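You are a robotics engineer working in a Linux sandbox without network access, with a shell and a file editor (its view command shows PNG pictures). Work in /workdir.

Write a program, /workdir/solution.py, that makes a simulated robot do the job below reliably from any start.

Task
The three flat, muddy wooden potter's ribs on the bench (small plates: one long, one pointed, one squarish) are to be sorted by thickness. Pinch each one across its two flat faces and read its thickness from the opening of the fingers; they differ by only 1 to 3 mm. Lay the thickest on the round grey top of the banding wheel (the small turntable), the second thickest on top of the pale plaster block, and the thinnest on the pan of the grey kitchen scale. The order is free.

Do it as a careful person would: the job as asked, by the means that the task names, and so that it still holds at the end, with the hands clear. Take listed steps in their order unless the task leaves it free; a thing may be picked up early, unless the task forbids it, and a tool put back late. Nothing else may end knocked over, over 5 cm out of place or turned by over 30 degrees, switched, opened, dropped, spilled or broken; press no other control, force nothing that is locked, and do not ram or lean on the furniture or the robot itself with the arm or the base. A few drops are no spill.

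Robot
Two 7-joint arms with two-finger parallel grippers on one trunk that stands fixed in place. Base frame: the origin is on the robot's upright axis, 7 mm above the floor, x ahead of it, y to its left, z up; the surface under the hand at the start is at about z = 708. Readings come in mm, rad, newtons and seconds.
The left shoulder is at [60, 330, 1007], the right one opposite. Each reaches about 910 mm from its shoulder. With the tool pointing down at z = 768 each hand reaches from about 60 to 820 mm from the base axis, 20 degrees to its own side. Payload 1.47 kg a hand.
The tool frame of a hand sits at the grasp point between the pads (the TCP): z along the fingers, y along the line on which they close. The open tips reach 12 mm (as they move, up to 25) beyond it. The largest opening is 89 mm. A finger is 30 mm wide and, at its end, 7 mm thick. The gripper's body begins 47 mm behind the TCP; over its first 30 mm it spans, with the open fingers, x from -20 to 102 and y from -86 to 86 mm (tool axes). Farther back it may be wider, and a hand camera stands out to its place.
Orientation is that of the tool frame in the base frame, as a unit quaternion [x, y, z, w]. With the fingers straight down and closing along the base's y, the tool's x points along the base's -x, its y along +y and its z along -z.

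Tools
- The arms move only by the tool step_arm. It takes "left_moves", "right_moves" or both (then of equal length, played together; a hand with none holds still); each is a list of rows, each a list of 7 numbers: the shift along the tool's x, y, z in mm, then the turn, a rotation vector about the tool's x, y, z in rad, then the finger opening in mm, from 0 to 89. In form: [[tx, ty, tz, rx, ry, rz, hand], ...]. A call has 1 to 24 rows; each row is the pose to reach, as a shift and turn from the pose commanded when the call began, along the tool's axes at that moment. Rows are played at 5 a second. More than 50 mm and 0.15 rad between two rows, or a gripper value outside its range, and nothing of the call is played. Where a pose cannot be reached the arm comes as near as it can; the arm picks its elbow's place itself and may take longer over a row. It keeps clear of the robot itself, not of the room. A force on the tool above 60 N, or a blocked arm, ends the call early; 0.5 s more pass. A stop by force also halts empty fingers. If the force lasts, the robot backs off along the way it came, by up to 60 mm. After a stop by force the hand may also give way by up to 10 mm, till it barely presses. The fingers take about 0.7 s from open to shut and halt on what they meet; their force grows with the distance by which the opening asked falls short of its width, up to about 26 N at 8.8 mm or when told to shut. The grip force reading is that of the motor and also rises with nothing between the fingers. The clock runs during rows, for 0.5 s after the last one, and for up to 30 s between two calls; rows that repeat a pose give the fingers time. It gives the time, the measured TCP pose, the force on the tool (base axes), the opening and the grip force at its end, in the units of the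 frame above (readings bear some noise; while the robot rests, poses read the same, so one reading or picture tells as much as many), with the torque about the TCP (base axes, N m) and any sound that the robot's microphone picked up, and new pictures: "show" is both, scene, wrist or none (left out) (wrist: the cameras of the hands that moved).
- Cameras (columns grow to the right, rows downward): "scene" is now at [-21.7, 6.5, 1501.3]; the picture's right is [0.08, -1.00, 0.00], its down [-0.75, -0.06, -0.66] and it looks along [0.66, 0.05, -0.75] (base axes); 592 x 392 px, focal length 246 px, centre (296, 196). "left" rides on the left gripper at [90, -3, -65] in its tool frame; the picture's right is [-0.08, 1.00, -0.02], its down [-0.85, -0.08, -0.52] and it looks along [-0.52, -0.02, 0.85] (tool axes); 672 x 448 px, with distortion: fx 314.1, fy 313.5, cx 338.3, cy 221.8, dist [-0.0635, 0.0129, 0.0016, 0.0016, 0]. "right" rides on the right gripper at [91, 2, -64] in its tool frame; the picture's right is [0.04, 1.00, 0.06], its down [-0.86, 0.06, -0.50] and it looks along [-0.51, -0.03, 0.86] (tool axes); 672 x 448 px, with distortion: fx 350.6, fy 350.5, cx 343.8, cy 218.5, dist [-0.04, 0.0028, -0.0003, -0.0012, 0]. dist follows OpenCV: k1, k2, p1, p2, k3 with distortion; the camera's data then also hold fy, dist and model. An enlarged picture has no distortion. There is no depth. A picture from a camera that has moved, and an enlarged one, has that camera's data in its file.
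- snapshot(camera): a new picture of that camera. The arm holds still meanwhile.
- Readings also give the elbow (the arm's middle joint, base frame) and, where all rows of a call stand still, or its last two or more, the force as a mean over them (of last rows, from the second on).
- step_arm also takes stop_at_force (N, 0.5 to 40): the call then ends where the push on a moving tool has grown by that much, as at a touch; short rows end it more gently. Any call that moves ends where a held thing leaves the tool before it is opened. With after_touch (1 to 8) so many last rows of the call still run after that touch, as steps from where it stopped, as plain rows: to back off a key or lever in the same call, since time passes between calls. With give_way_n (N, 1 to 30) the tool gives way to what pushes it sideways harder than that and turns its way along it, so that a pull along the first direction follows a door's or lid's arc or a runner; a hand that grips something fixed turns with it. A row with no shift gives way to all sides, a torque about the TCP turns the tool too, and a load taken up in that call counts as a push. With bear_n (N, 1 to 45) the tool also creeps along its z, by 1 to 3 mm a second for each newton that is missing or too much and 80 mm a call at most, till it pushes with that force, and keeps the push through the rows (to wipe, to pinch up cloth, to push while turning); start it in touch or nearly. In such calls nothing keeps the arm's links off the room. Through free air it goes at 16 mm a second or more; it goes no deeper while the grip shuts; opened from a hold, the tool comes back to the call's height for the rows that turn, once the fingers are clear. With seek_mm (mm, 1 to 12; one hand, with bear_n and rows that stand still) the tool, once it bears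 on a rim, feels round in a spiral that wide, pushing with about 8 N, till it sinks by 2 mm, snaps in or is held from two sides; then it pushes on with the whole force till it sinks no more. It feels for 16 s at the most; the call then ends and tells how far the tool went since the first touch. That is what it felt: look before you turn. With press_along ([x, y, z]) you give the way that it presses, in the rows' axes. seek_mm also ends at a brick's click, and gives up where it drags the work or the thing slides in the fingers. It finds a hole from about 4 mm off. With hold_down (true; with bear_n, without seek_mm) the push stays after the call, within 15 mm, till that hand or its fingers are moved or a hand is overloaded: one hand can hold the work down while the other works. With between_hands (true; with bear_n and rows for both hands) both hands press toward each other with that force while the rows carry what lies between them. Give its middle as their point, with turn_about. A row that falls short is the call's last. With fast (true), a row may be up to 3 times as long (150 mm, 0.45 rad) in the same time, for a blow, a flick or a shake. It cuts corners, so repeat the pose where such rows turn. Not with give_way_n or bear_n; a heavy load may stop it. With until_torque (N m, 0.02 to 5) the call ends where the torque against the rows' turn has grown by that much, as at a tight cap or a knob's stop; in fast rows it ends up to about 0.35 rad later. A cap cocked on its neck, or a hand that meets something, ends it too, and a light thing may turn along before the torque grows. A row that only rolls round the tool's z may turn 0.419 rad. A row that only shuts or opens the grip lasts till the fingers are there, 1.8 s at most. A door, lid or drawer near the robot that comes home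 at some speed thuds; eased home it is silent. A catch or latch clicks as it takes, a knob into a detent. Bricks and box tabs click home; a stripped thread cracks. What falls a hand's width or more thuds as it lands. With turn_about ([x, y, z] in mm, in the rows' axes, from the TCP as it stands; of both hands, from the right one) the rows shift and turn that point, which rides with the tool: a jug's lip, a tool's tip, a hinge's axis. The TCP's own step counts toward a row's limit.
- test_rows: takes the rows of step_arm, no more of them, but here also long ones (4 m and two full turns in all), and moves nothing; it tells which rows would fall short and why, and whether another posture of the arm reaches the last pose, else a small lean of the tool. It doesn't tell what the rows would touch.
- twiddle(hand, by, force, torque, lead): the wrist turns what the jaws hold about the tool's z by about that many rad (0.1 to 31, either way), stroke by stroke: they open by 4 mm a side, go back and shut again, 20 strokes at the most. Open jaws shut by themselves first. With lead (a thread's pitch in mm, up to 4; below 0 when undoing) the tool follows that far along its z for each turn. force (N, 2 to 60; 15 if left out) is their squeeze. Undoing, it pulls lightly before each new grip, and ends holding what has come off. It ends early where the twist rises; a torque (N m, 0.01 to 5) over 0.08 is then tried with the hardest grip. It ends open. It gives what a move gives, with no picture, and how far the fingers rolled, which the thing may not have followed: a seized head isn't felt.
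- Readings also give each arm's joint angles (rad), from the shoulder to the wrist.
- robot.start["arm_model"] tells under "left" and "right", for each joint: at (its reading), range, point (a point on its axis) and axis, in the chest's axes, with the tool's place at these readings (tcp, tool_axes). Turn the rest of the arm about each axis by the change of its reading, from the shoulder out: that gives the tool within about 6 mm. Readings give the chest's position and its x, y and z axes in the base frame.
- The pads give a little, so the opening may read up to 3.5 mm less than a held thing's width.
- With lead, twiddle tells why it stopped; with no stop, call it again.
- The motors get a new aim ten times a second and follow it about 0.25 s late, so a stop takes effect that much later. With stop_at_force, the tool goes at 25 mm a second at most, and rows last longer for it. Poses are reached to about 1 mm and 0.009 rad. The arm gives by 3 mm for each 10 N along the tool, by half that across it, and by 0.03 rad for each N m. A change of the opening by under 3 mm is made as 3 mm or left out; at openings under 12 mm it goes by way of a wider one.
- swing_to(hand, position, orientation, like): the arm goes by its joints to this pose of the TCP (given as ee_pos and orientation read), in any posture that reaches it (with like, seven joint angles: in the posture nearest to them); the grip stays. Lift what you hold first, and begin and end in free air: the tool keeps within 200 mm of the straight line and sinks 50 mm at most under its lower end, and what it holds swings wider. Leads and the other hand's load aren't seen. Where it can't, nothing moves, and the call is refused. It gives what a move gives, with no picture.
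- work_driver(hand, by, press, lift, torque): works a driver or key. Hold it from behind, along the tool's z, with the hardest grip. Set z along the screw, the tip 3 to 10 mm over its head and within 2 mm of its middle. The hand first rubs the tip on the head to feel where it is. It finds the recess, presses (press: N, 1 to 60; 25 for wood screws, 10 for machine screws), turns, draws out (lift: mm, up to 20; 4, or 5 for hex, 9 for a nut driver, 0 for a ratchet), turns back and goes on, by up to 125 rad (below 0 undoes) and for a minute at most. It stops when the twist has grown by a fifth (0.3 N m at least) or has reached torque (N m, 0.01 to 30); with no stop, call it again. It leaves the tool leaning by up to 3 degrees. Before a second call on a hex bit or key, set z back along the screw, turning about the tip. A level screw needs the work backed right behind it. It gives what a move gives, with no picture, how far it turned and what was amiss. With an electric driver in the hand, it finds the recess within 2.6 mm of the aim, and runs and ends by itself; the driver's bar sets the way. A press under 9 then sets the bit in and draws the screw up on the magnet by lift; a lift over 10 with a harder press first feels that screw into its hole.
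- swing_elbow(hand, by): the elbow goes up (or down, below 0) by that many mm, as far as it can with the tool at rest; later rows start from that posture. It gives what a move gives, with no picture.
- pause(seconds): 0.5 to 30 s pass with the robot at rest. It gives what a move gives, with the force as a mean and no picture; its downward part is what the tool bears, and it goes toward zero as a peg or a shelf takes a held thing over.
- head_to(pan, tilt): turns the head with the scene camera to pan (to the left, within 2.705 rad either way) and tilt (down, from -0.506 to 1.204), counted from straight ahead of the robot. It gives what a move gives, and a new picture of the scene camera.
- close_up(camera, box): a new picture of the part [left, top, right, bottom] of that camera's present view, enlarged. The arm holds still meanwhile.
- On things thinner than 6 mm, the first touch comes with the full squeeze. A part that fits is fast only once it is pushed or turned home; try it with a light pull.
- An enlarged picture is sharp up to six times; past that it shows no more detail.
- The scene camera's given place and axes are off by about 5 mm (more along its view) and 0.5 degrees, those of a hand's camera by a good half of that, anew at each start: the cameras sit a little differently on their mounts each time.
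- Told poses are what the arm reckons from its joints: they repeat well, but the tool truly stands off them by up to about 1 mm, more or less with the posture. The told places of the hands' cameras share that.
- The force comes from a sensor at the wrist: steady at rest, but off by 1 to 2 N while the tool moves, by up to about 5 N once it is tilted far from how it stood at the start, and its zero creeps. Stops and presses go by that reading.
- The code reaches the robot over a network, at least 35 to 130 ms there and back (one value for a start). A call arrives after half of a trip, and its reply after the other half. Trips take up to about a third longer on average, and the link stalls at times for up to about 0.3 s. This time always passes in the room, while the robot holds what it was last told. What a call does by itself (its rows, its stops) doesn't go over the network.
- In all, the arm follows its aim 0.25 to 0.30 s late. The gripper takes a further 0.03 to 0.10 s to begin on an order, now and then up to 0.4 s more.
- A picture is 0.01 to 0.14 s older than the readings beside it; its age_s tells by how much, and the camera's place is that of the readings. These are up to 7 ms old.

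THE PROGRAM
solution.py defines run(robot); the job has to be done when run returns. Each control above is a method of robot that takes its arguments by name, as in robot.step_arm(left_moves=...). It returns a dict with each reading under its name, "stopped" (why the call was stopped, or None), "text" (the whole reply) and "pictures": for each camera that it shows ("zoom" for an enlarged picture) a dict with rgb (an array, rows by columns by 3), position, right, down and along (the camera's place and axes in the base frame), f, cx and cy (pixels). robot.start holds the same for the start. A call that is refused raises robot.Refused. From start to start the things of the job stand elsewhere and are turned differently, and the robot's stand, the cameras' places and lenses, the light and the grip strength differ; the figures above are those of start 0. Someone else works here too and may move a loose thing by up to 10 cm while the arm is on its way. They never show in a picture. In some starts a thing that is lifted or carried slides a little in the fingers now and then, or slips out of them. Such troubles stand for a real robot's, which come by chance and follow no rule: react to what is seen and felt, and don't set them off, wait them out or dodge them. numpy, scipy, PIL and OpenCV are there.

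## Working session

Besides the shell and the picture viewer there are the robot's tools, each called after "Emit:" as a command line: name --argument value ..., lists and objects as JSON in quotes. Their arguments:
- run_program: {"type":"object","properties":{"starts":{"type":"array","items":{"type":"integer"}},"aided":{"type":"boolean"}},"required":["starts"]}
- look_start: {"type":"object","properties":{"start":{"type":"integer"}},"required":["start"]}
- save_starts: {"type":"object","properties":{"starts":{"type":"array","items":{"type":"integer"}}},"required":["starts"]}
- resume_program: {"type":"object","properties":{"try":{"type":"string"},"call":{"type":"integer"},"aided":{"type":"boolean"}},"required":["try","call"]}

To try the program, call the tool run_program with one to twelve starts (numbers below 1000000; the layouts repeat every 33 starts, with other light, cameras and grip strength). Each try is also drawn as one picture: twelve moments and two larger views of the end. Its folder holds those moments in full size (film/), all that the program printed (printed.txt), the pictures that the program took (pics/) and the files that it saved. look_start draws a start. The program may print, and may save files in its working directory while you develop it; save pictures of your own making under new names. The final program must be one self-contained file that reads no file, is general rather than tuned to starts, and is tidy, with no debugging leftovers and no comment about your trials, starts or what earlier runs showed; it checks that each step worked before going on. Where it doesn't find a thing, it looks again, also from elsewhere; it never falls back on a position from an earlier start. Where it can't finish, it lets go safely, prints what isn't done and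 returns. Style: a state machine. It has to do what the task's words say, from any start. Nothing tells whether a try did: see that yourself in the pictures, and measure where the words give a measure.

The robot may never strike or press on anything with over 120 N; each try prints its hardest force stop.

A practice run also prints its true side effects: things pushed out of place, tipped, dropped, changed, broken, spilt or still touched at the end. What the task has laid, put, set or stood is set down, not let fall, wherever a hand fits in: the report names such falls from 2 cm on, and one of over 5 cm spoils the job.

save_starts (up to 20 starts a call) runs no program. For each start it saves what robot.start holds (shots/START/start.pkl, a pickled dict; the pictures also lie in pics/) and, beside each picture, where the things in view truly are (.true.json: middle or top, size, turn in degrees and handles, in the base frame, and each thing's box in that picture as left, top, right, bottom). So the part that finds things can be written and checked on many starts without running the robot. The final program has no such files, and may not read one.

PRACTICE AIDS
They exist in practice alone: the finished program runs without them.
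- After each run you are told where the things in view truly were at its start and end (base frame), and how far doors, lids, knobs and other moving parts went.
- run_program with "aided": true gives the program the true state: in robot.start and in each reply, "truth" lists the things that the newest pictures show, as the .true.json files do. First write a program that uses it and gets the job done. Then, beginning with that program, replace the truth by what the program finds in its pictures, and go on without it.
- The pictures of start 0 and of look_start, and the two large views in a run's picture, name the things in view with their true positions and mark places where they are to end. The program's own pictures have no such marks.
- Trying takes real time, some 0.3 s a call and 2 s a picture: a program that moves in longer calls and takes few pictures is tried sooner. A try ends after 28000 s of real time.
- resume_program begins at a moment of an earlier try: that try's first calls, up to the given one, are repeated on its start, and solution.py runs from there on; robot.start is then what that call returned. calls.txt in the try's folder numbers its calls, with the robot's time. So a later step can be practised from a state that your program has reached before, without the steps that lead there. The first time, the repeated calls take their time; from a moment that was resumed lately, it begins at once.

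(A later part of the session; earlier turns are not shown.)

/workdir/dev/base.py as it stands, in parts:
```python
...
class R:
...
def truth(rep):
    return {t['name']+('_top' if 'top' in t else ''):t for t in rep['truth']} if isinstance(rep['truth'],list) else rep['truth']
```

View /workdir/dev/a.png

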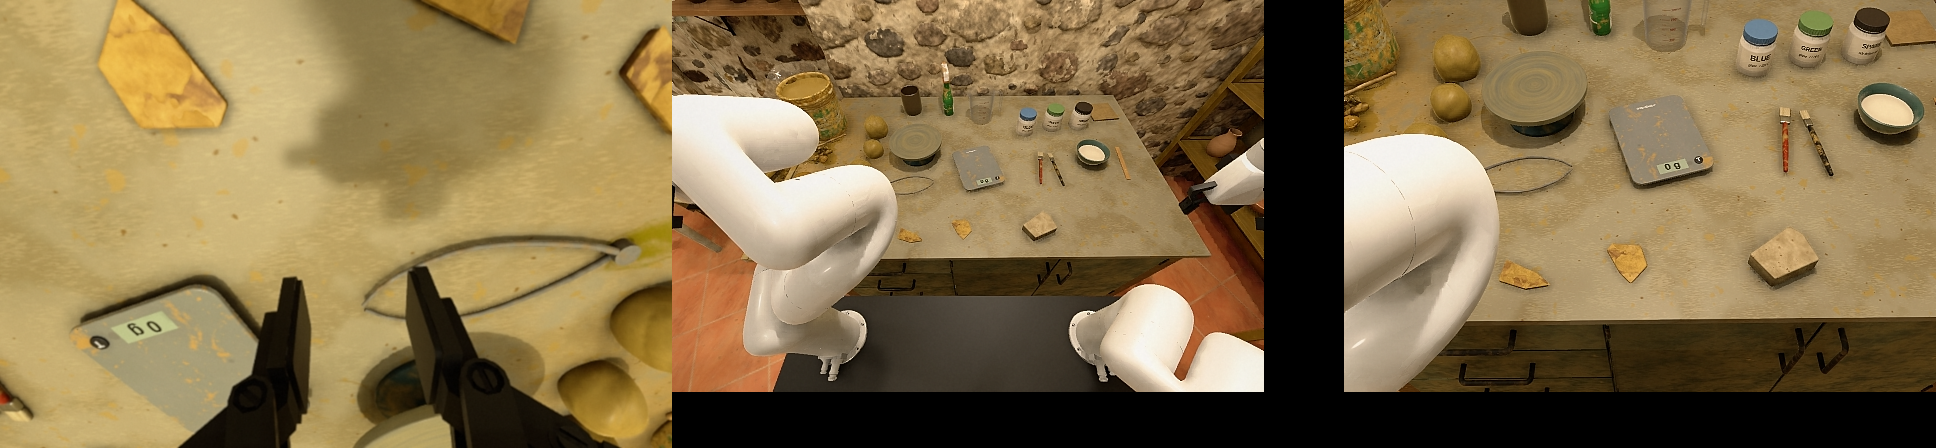

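View /workdir/runs/003_start0/film.png

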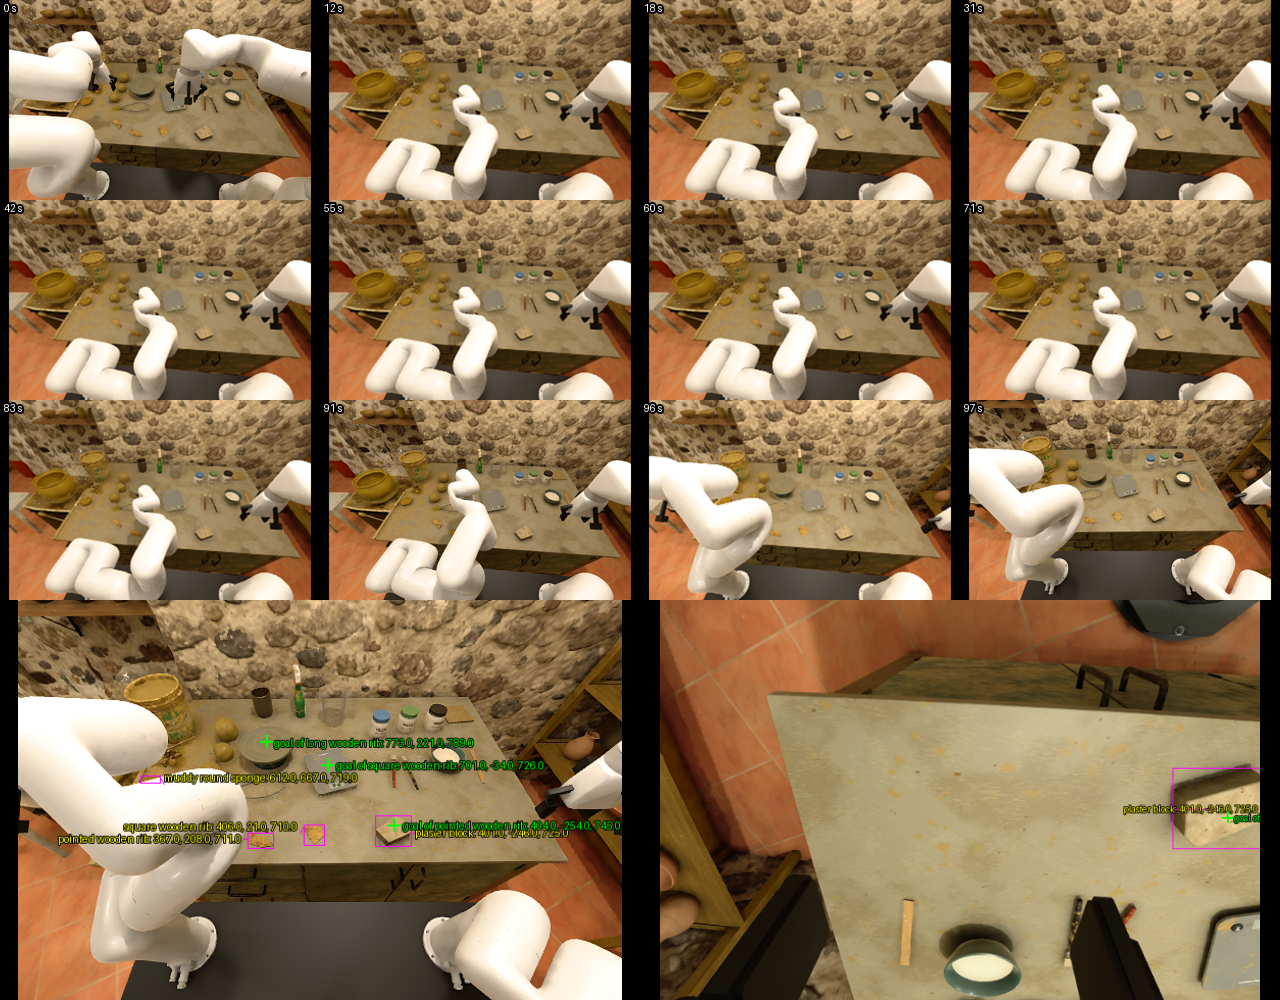

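```bash
cd /workdir; cat >> dev/base.py <<'E'
def att(yaw,lean=0.0):
    return Rot.from_euler('ZY',[yaw,-lean]).as_matrix()@np.diag([1.,-1,-1])
def wrap(a): return (a+np.pi)%(2*np.pi)-np.pi
class Kin:
    def __init__(s,start,h):
        m=start['arm_model'][h]; C=np.array(start['chest axes']).T; o=np.array(start['chest position'])
        s.at=np.array(m['at']); s.rng=np.array(m['range']); s.P=np.array(m['point'])@C.T+o; s.A=np.array(m['axis'])@C.T
        s.tcp=C@m['tcp']+o; s.M=C@np.array(m['tool_axes']).T; s.sh=s.P[0]
    def fk(s,q):
        Rm=np.eye(3); t=np.zeros(3); P=[];A=[]
        for p,a,d in zip(s.P,s.A,q-s.at):
            P.append(Rm@p+t);A.append(Rm@a); E=Rot.from_rotvec(a*d).as_matrix(); t=t+Rm@(p-E@p); Rm=Rm@E
        p=Rm@s.tcp+t; A=np.array(A)
        return p,Rm@s.M,np.hstack([np.cross(A,p-np.array(P))/300,A]).T
    def az(s,p): return np.arctan2(p[1]-s.sh[1],p[0]-s.sh[0])
    def ik(s,p,M):
        q=np.array([s.az(p-250*M[:,2])*s.A[0,2],0,0,1.6,0,1.4,0]); F=[0,1,3,4,5,6]
        _,M0,J=s.fk(q); q[6]=np.arctan2(np.cross(M0[:,0],M[:,0])@J[3:,6],M0[:,0]@M[:,0])
        for i in range(60):
            p0,M0,J=s.fk(q); e=np.r_[(p-p0)/300,Rot.from_matrix(M@M0.T).as_rotvec()]
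            if np.linalg.norm(e)<1e-3: return wrap(q)
            J=J[:,F]; d=J.T@np.linalg.solve(J@J.T+1e-3*np.eye(6),e); q[F]+=d*min(1,0.4/np.abs(d).max())
        return None
def swing(r,K,h,p,M):
    p=np.array(p,float); q=K[h].ik(p,M)
    r.last=r.r.swing_to(hand=h,position=p.tolist(),orientation=Rot.from_matrix(M).as_quat().tolist(),like=q.tolist())
    print('swing',h,p.round(),q.round(2),r.last[h+'_joint angles'],r.last[h+'_ee_pos'],r.last['stopped'],r.last['t'])
def proj(pic,P):
    d=np.asarray(P,float)-pic['position']; z=d@pic['along']; x=d@pic['right']/z; y=d@pic['down']/z
    if 'dist' in pic:
        k1,k2,p1,p2,k3=pic['dist']; r2=x*x+y*y; g=1+r2*(k1+r2*(k2+r2*k3))
        x,y=x*g+2*p1*x*y+p2*(r2+2*x*x),y*g+p1*(r2+2*y*y)+2*p2*x*y
    return np.stack([pic['cx']+pic['f']*x,pic['cy']+pic.get('fy',pic['f'])*y],-1)
def back(pic,uv,z):
    uv=np.array(uv,float); d=pic['along']+((uv[:,0]-pic['cx'])/pic['f'])[:,None]*pic['right']+((uv[:,1]-pic['cy'])/pic['f'])[:,None]*pic['down']
    return pic['position']+d*((z-pic['position'][2])/d[:,2])[:,None]
E
cat > dev/t1.py <<'E'
from base import *
d=pickle.load(open('../shots/0/start.pkl','rb'))
K={h:Kin(d,h) for h in ['left','right']}
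print(K['left'].fk(np.array([-1.433, -1.487, 1.714, 2.133, 1.578, 1.407, 2.724]))[:2])
k=K['left']
for lean in [0,0.17,0.3,0.5]:
  for z in [735,830,950]:
    ok=[(r,k.ik(np.array([60+r,330,z]),att(0,lean))) for r in range(150,900,5)]
    ok=[(r,q) for r,q in ok if q is not None]
    print(lean,z,ok[0][0],ok[0][1].round(2),ok[-1][0],ok[-1][1].round(2),ok[-3][1].round(2))
for a in [0.52,0.65,0.785]:
  MA=att(np.pi/2,-a); print(K['left'].ik(np.array([400,0,800.]),MA).round(2))
  for sg in [1,-1]:
    z=MA[:,0]; y=sg*MA[:,2]; MB=np.c_[np.cross(y,z),y,z]; print(MB[:,0].round(2),K['right'].ik(np.array([400,0,800.])-45*z,MB).round(2))
E
cd dev; time python3 t1.py
```

```text
(array([480.42245109, 129.92667799, 720.3063054 ]), array([[-9.99997923e-01, -1.98481907e-03, -9.45254877e-04],
       [-1.98292187e-03,  9.99995946e-01, -2.63555609e-03],
       [ 9.49581529e-04, -2.63391616e-03, -9.99997285e-01]]))
0 735 150 [-0.   -0.51  0.   -2.92  0.    0.29 -0.  ] 720 [ 0.    1.3   0.    0.64  0.    1.2  -0.  ] [ 0.    1.2   0.    0.82  0.    1.12 -0.  ]
0 830 150 [-0.   -1.35  0.   -3.01  0.    1.21 -0.  ] 720 [ 0.    1.22  0.    0.53  0.    1.4  -0.  ] [ 0.    1.08  0.    0.77  0.    1.29 -0.  ]
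0 950 150 [-0.   -1.32  0.    2.92  0.    1.54 -0.  ] 695 [ 0.    1.02  0.    0.54  0.    1.58 -0.  ] [ 0.    0.89  0.    0.77  0.    1.48 -0.  ]
0.17 735 150 [-0.   -0.94  0.   -2.73  0.    0.36 -0.  ] 760 [ 0.    1.34  0.    0.63  0.    1.01 -0.  ] [ 0.    1.23  0.    0.82  0.    0.92 -0.  ]
0.17 830 150 [-0.   -2.14  0.   -2.85  0.    1.68 -0.  ] 760 [ 0.    1.2   0.    0.61  0.    1.17 -0.  ] [ 0.    1.09  0.    0.81  0.    1.08 -0.  ]
0.17 950 150 [-0.   -1.59  0.    3.02  0.    1.55 -0.  ] 740 [ 0.    1.04  0.    0.55  0.    1.38 -0.  ] [ 0.    0.91  0.    0.78  0.    1.28 -0.  ]
0.3 735 150 [ 0.   -0.73  0.   -2.67  0.   -0.05 -0.  ] 790 [ 0.    1.4   0.    0.55  0.    0.89 -0.  ] [ 0.    1.28  0.    0.78  0.    0.78 -0.  ]
0.3 830 185 [-0.   -2.35  0.   -2.76  0.    1.67 -0.  ] 790 [ 0.    1.22  0.    0.61  0.    1.01 -0.  ] [ 0.    1.11  0.    0.81  0.    0.92 -0.  ]
0.3 950 150 [-0.   -1.83  0.    3.08  0.    1.59 -0.  ] 775 [ 0.    1.11  0.    0.47  0.    1.26 -0.  ] [ 0.    0.96  0.    0.75  0.    1.13 -0.  ]
0.5 735 150 [ 0.   -0.94  0.   -2.49  0.   -0.21 -0.  ] 825 [ 0.    1.45  0.    0.57  0.    0.63 -0.  ] [ 0.    1.33  0.    0.79  0.    0.53 -0.  ]
0.5 830 240 [-0.   -1.52  0.   -2.79  0.    0.67 -0.  ] 830 [ 0.    1.27  0.    0.63  0.    0.75 -0.  ] [ 0.    1.16  0.    0.81  0.    0.66 -0.  ]
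0.5 950 150 [-0.01 -2.27  0.   -3.1   0.    1.73 -0.  ] 820 [ 0.    1.11  0.    0.56  0.    0.96 -0.  ] [ 0.    0.99  0.    0.78  0.    0.87 -0.  ]
[0.71 0.21 0.   2.4  1.16 0.42 1.22]
[ 1. -0.  0.] [ 0.35  0.21  0.    2.51  1.65  0.96 -1.08]
[-1.  0. -0.] [0.35 0.21 0.   2.51 1.65 0.96 2.06]
[0.66 0.22 0.   2.4  1.42 0.51 0.95]
[ 1. -0. -0.] [ 0.43  0.14  0.    2.51  1.58  0.81 -0.93]
[-1.  0.  0.] [0.43 0.14 0.   2.51 1.58 0.81 2.21]
[0.59 0.23 0.   2.42 1.6  0.63 0.73]
[ 1. -0.  0.] [ 0.51  0.1   0.    2.49  1.45  0.67 -0.74]
[-1.  0. -0.] [0.51 0.1  0.   2.49 1.45 0.67 2.4 ]
real	0m5.623s
user	0m5.658s
sys	0m0.068s
```

```bash
cd /workdir; cat dev/base.py > solution.py; cat >> solution.py <<'E'
def zoom_on(robot,cam,pic,c,rad):
    a=np.linspace(0,2*np.pi,12); uv=proj(pic,np.array(c)+rad*np.c_[np.cos(a),np.sin(a),0*a])
    H,W=pic['rgb'].shape[:2]; m=(uv.max(0)+uv.min(0))/2; s=min(1,max((uv.max(0)-uv.min(0))/[W,H])); h=s*np.array([W,H])/2
    m=np.clip(m,h,[W,H]-h)
    return robot.close_up(camera=cam,box=[int(x) for x in np.r_[m-h,m+h]])['pictures']['zoom']
def run(robot):
    r=R(robot); K={h:Kin(robot.start,h) for h in ['left','right']}; S={}
    def park(h):
        p=np.array([280,570 if h=='left' else -570,1020.]); swing(r,K,h,p,att(K[h].az(p)))
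    park('left');park('right')
    rep=robot.head_to(pan=0,tilt=0.95); S['scene']=rep['pictures']['scene']; T=truth(robot.start); T.update(truth(rep)); S['T']=T
    S['tiles']=[robot.close_up(camera='scene',box=[u,v,u+148,v+98])['pictures']['zoom'] for u,v in [(160,115),(284,115),(105,185),(222,185),(339,185)]]
    for n,h,H,rad in [('long wooden rib','left',130,110),('pointed wooden rib','left',130,110),('square wooden rib','left',130,110),('banding wheel_top','left',210,170),('kitchen scale pan_top','right',230,170),('plaster block','right',170,130)]:
        t=T[n]; c=np.array(t.get('centre',t.get('top')))
        if n=='kitchen scale pan_top': park('left')
        k=K[h]; az=k.az(c); dist=np.linalg.norm((c-k.sh)[:2]); lean=np.clip((dist-380)/300,0,1)*0.5
        M=att(az,lean); v=M@np.array([-np.sin(0.33),0,np.cos(0.33)]); p=c-v*(H+80)-M@np.array([90,0,-65])
        try:
            swing(r,K,h,p,M)
            S[n]=robot.snapshot(camera=h)['pictures'][h]; S[n+'z']=zoom_on(robot,h,S[n],c,rad)
        except robot.Refused as e: print('refused',n,e)
    pickle.dump(S,open('probe.pkl','wb'))
E
```

```text
(no output)
```

Emit:
run_program --starts '[4,21]' --aided true

```text
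start 4: the program ran to its end; ended at 27 s after 27 calls; force stops 0; side effects: none; picture: runs/004_start4/film.png
truly, at the start (base frame, mm): long wooden rib middle [484.0, 74.0, 724.0], turned -12.0 degrees; banding wheel top [781.0, 107.0, 801.0], turned -105.0 degrees; pointed wooden rib middle [330.0, 64.0, 723.0], turned -75.0 degrees; plaster block middle [332.0, -356.0, 737.0], turned -55.0 degrees; square wooden rib middle [342.0, -80.0, 723.0], turned 119.0 degrees; kitchen scale pan top [693.0, -219.0, 738.0], turned -85.0 degrees; kitchen scale tare button middle [594.0, -283.0, 739.0], slid to -0.0 (shut 0.0, open 2.0); kitchen scale middle [675.0, -221.0, 729.0], turned -85.0 degrees; red glaze brush middle [646.0, -412.0, 727.0], turned -13.0 degrees; black slip brush middle [632.0, -475.0, 727.0], turned 3.0 degrees; calliper leg middle [555.0, 71.0, 729.0], turned to 0.0 degrees (shut 0.0, open 70.0); lid callipers middle [599.0, 68.0, 723.0], turned -72.0 degrees
truly, at the end (base frame, mm): long wooden rib middle [484.0, 74.0, 724.0], turned -12.0 degrees; banding wheel top [781.0, 107.0, 801.0], turned -105.0 degrees; pointed wooden rib middle [330.0, 64.0, 723.0], turned -75.0 degrees; plaster block middle [332.0, -356.0, 737.0], turned -55.0 degrees; square wooden rib middle [342.0, -80.0, 723.0], turned 119.0 degrees; kitchen scale pan top [693.0, -219.0, 738.0], turned -85.0 degrees; black slip brush middle [632.0, -475.0, 727.0], turned 3.0 degrees; red glaze brush middle [646.0, -412.0, 727.0], turned -13.0 degrees; kitchen scale middle [675.0, -221.0, 729.0], turned -85.0 degrees; wet clay dab middle [608.0, 634.0, 733.0]
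truly, parts that move: kitchen scale tare button slides from 0 (shut) to 2 (open) mm: -0 at the start, -0 to -0 on the way, -0 at the end; calliper leg turns from 0 (shut) to 70 (open) degrees: 0 at the start, 0 to 0 on the way, 0 at the end; top bench drawer slides from 0 (shut) to 360 (open) mm: 0 at the start, 0 to 0 on the way, 0 at the end; banding wheel top turns from 0 (shut) to 360 (open) degrees: -0 at the start, -0 to -0 on the way, -0 at the end
swing left [ 280.  570. 1020.] [-0.83 -0.52  0.    2.37  0.    1.29 -0.  ] [-0.801, -0.52, -0.026, 2.37, -0.012, 1.293, 0.007] [279.8, 570.6, 1019.7] None 3.6
swing right [ 280. -570. 1020.] [-0.83 -0.52  0.    2.37 -0.    1.29  0.  ] [-0.81, -0.527, -0.017, 2.377, -0.007, 1.29, 0.01] [279.5, -570.1, 1020.1] None 7.2
swing left [444.  98. 851.] [ 0.54  0.    0.    2.47 -0.    0.47  0.  ] [0.414, 0.009, 0.129, 2.466, 0.002, 0.478, -0.003] [444.0, 97.6, 850.2] None 11.5
swing left [314.  79. 857.] [ 0.78 -0.2   0.    2.6   0.    0.74 -0.  ] [0.761, -0.199, 0.014, 2.604, 0.007, 0.735, -0.009] [314.8, 79.6, 856.2] None 13.7
swing left [315. -41. 850.] [ 0.97  0.01  0.    2.47 -0.    0.47  0.  ] [0.845, 0.012, 0.124, 2.468, -0.009, 0.464, 0.007] [315.5, -40.8, 849.5] None 15.8
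swing left [688. 136. 987.] [0.3  0.3  0.   1.79 0.   0.55 0.  ] [0.302, 0.304, 0.0, 1.791, -0.003, 0.55, 0.005] [687.9, 134.3, 985.9] None 18.5
swing left [ 280.  570. 1020.] [-0.83 -0.52  0.    2.37  0.    1.29 -0.  ] [-0.803, -0.525, -0.017, 2.375, -0.009, 1.288, 0.012] [281.3, 569.6, 1020.6] None 21.7
swing right [ 607. -234.  949.] [ 0.17  0.05  0.    2.2  -0.    0.45  0.  ] [0.066, 0.052, 0.106, 2.201, -0.007, 0.457, 0.002] [606.9, -234.9, 949.5] None 24.4
swing right [ 323. -355.  909.] [-0.1  -0.68  0.    2.8  -0.    1.02  0.  ] [-0.08, -0.682, -0.012, 2.803, -0.012, 1.023, 0.014] [323.3, -355.0, 908.2] None 27.1

start 21: the program ran to its end; ended at 22 s after 27 calls; force stops 0; side effects: none; picture: runs/004_start21/film.png
truly, at the start (base frame, mm): long wooden rib middle [471.0, 313.0, 714.0], turned 145.0 degrees; banding wheel top [775.0, 177.0, 791.0], turned -72.0 degrees; pointed wooden rib middle [377.0, 98.0, 713.0], turned 5.0 degrees; plaster block middle [520.0, -124.0, 727.0], turned 21.0 degrees; square wooden rib middle [403.0, -66.0, 713.0], turned -1.0 degrees; kitchen scale pan top [738.0, -162.0, 728.0], turned -76.0 degrees; calliper leg middle [562.0, 89.0, 719.0], turned to 0.0 degrees (shut 0.0, open 70.0); middle-sized clay ball middle [653.0, 391.0, 741.0]; lid callipers middle [605.0, 100.0, 713.0], turned -54.0 degrees; banding wheel top middle [775.0, 177.0, 783.0], turned to -0.0 degrees (shut 0.0, open 360.0); small clay ball middle [772.0, 373.0, 738.0]; banding wheel middle [775.0, 177.0, 735.0], turned -72.0 degrees; top bench drawer middle [495.0, 257.0, 570.0], slid to 0.0 (shut 0.0, open 360.0)
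truly, at the end (base frame, mm): long wooden rib middle [471.0, 313.0, 714.0], turned 145.0 degrees; banding wheel top [775.0, 177.0, 791.0], turned -72.0 degrees; pointed wooden rib middle [377.0, 98.0, 713.0], turned 5.0 degrees; plaster block middle [520.0, -124.0, 727.0], turned 21.0 degrees; square wooden rib middle [403.0, -66.0, 713.0], turned -1.0 degrees; kitchen scale pan top [738.0, -162.0, 728.0], turned -76.0 degrees; kitchen scale tare button middle [651.0, -241.0, 729.0], slid to -0.0 (shut 0.0, open 2.0); kitchen scale middle [720.0, -167.0, 719.0], turned -76.0 degrees; calliper leg middle [562.0, 89.0, 719.0], turned to 0.0 degrees (shut 0.0, open 70.0); lid callipers middle [605.0, 100.0, 713.0], turned -54.0 degrees; red glaze brush middle [719.0, -351.0, 717.0], turned -6.0 degrees; black slip brush middle [713.0, -415.0, 717.0], turned 10.0 degrees; wet clay dab middle [557.0, 684.0, 723.0]; muddy round sponge middle [594.0, 616.0, 722.0]; banding wheel top middle [775.0, 177.0, 783.0], turned to -0.0 degrees (shut 0.0, open 360.0)
truly, parts that move: calliper leg turns from 0 (shut) to 70 (open) degrees: 0 at the start, 0 to 0 on the way, 0 at the end; banding wheel top turns from 0 (shut) to 360 (open) degrees: -0 at the start, -0 to -0 on the way, -0 at the end; top bench drawer slides from 0 (shut) to 360 (open) mm: 0 at the start, 0 to 0 on the way, 0 at the end; kitchen scale tare button slides from 0 (shut) to 2 (open) mm: -0 at the start, -0 to -0 on the way, -0 at the end
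swing left [ 280.  570. 1020.] [-0.83 -0.52  0.    2.37  0.    1.29  0.  ] [-0.805, -0.524, -0.021, 2.375, -0.009, 1.29, 0.009] [280.0, 570.1, 1019.7] None 3.6
swing right [ 280. -570. 1020.] [-0.83 -0.52  0.    2.37 -0.    1.29  0.  ] [-0.796, -0.52, -0.028, 2.37, -0.014, 1.295, 0.016] [279.8, -570.4, 1020.4] None 7.1
swing left [442. 314. 846.] [ 0.04 -0.12  0.    2.58 -0.    0.64  0.  ] [0.024, -0.122, 0.014, 2.578, 0.009, 0.634, -0.01] [441.9, 314.5, 846.0] None 10.4
swing left [357. 113. 846.] [ 0.63 -0.15  0.    2.6  -0.    0.67  0.  ] [0.614, -0.148, 0.019, 2.594, 0.002, 0.679, -0.005] [356.8, 112.2, 846.2] None 12.0
swing left [368. -26. 838.] [ 0.86  0.09  0.    2.44 -0.    0.37  0.  ] [0.892, 0.089, -0.033, 2.433, 0.002, 0.387, -0.002] [368.6, -25.8, 837.3] None 13.3
swing left [680. 197. 977.] [ 0.21  0.24  0.    1.91 -0.    0.49  0.  ] [0.211, 0.239, -0.002, 1.906, 0.007, 0.499, -0.01] [680.5, 197.9, 976.9] None 15.1
swing left [ 280.  570. 1020.] [-0.83 -0.52  0.    2.37  0.    1.29  0.  ] [-0.803, -0.529, -0.024, 2.379, -0.007, 1.288, 0.012] [279.5, 569.9, 1020.3] None 17.1
swing right [ 641. -186.  933.] [ 0.24  0.19  0.    2.11 -0.    0.34  0.  ] [0.225, 0.187, 0.016, 2.119, -0.003, 0.335, 0.003] [639.8, -187.7, 933.0] None 19.9
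swing right [ 480. -142.  893.] [ 0.42 -0.06  0.    2.4  -0.    0.59  0.  ] [0.311, -0.058, 0.11, 2.402, 0.014, 0.59, -0.005] [480.0, -141.8, 893.3] None 22.0
```

```bash
cd /workdir; cat > dev/show.py <<'E'
import pickle,sys,numpy as np
from PIL import Image
S=pickle.load(open(sys.argv[1]+'/probe.pkl','rb'))
ims=[S['scene']]+S['tiles']+[S[k] for k in S if k.endswith('z')]
W=Image.new('RGB',(480*4,320*3))
for i,p in enumerate(ims): W.paste(Image.fromarray(p['rgb']).resize((480,320),Image.LANCZOS),(480*(i%4),320*(i//4)))
W.save('dev/a.png')
E
python3 dev/show.py runs/004_start21
```

```text
(no output)
```

View /workdir/dev/a.png

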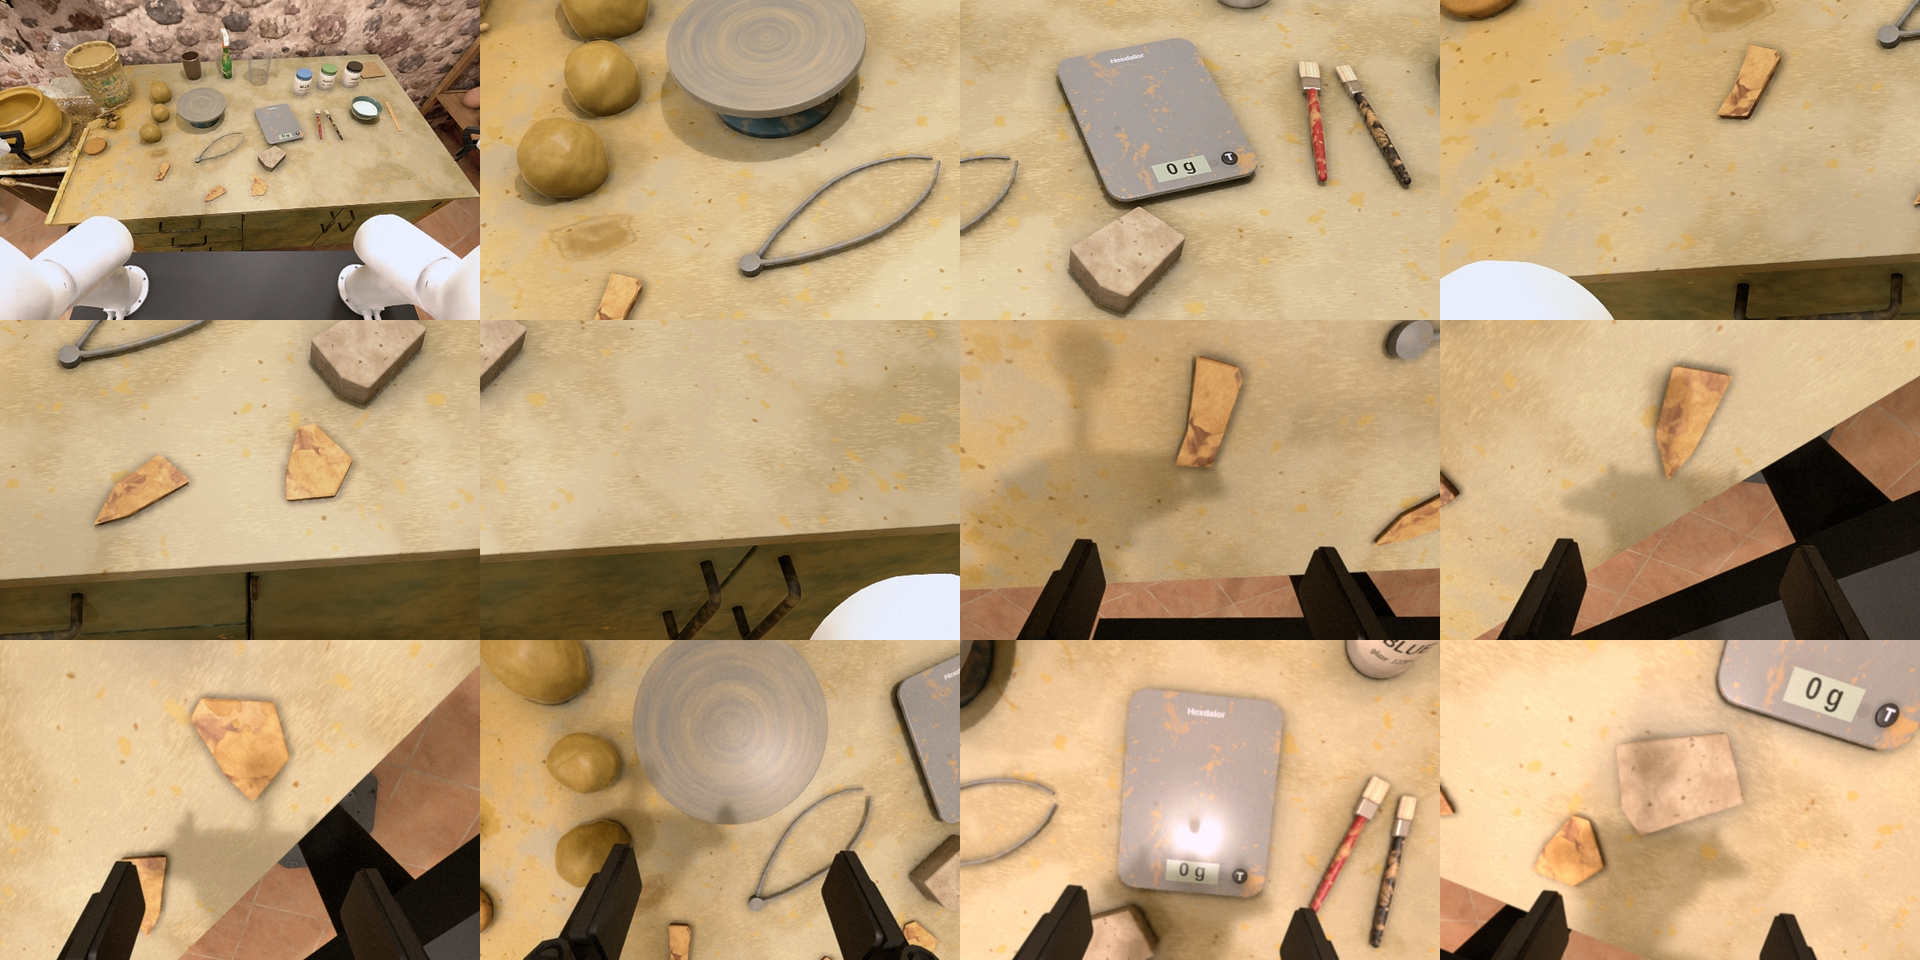

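```bash
cd /workdir; sed -i "s/    print('swing'/    if r.last['stopped']: print('swing'/" solution.py dev/base.py; sed -i "s/box=\[u,v,u+148,v+98\])\['pictures'\]\['zoom'\] for u,v in .*/box=[u,v,u+197,v+131])['pictures']['zoom'] for u,v in [(115,70),(280,70),(103,165),(292,165)]]/" solution.py; grep tiles solution.py
```

```text
    S['tiles']=[robot.close_up(camera='scene',box=[u,v,u+197,v+131])['pictures']['zoom'] for u,v in [(115,70),(280,70),(103,165),(292,165)]]
```

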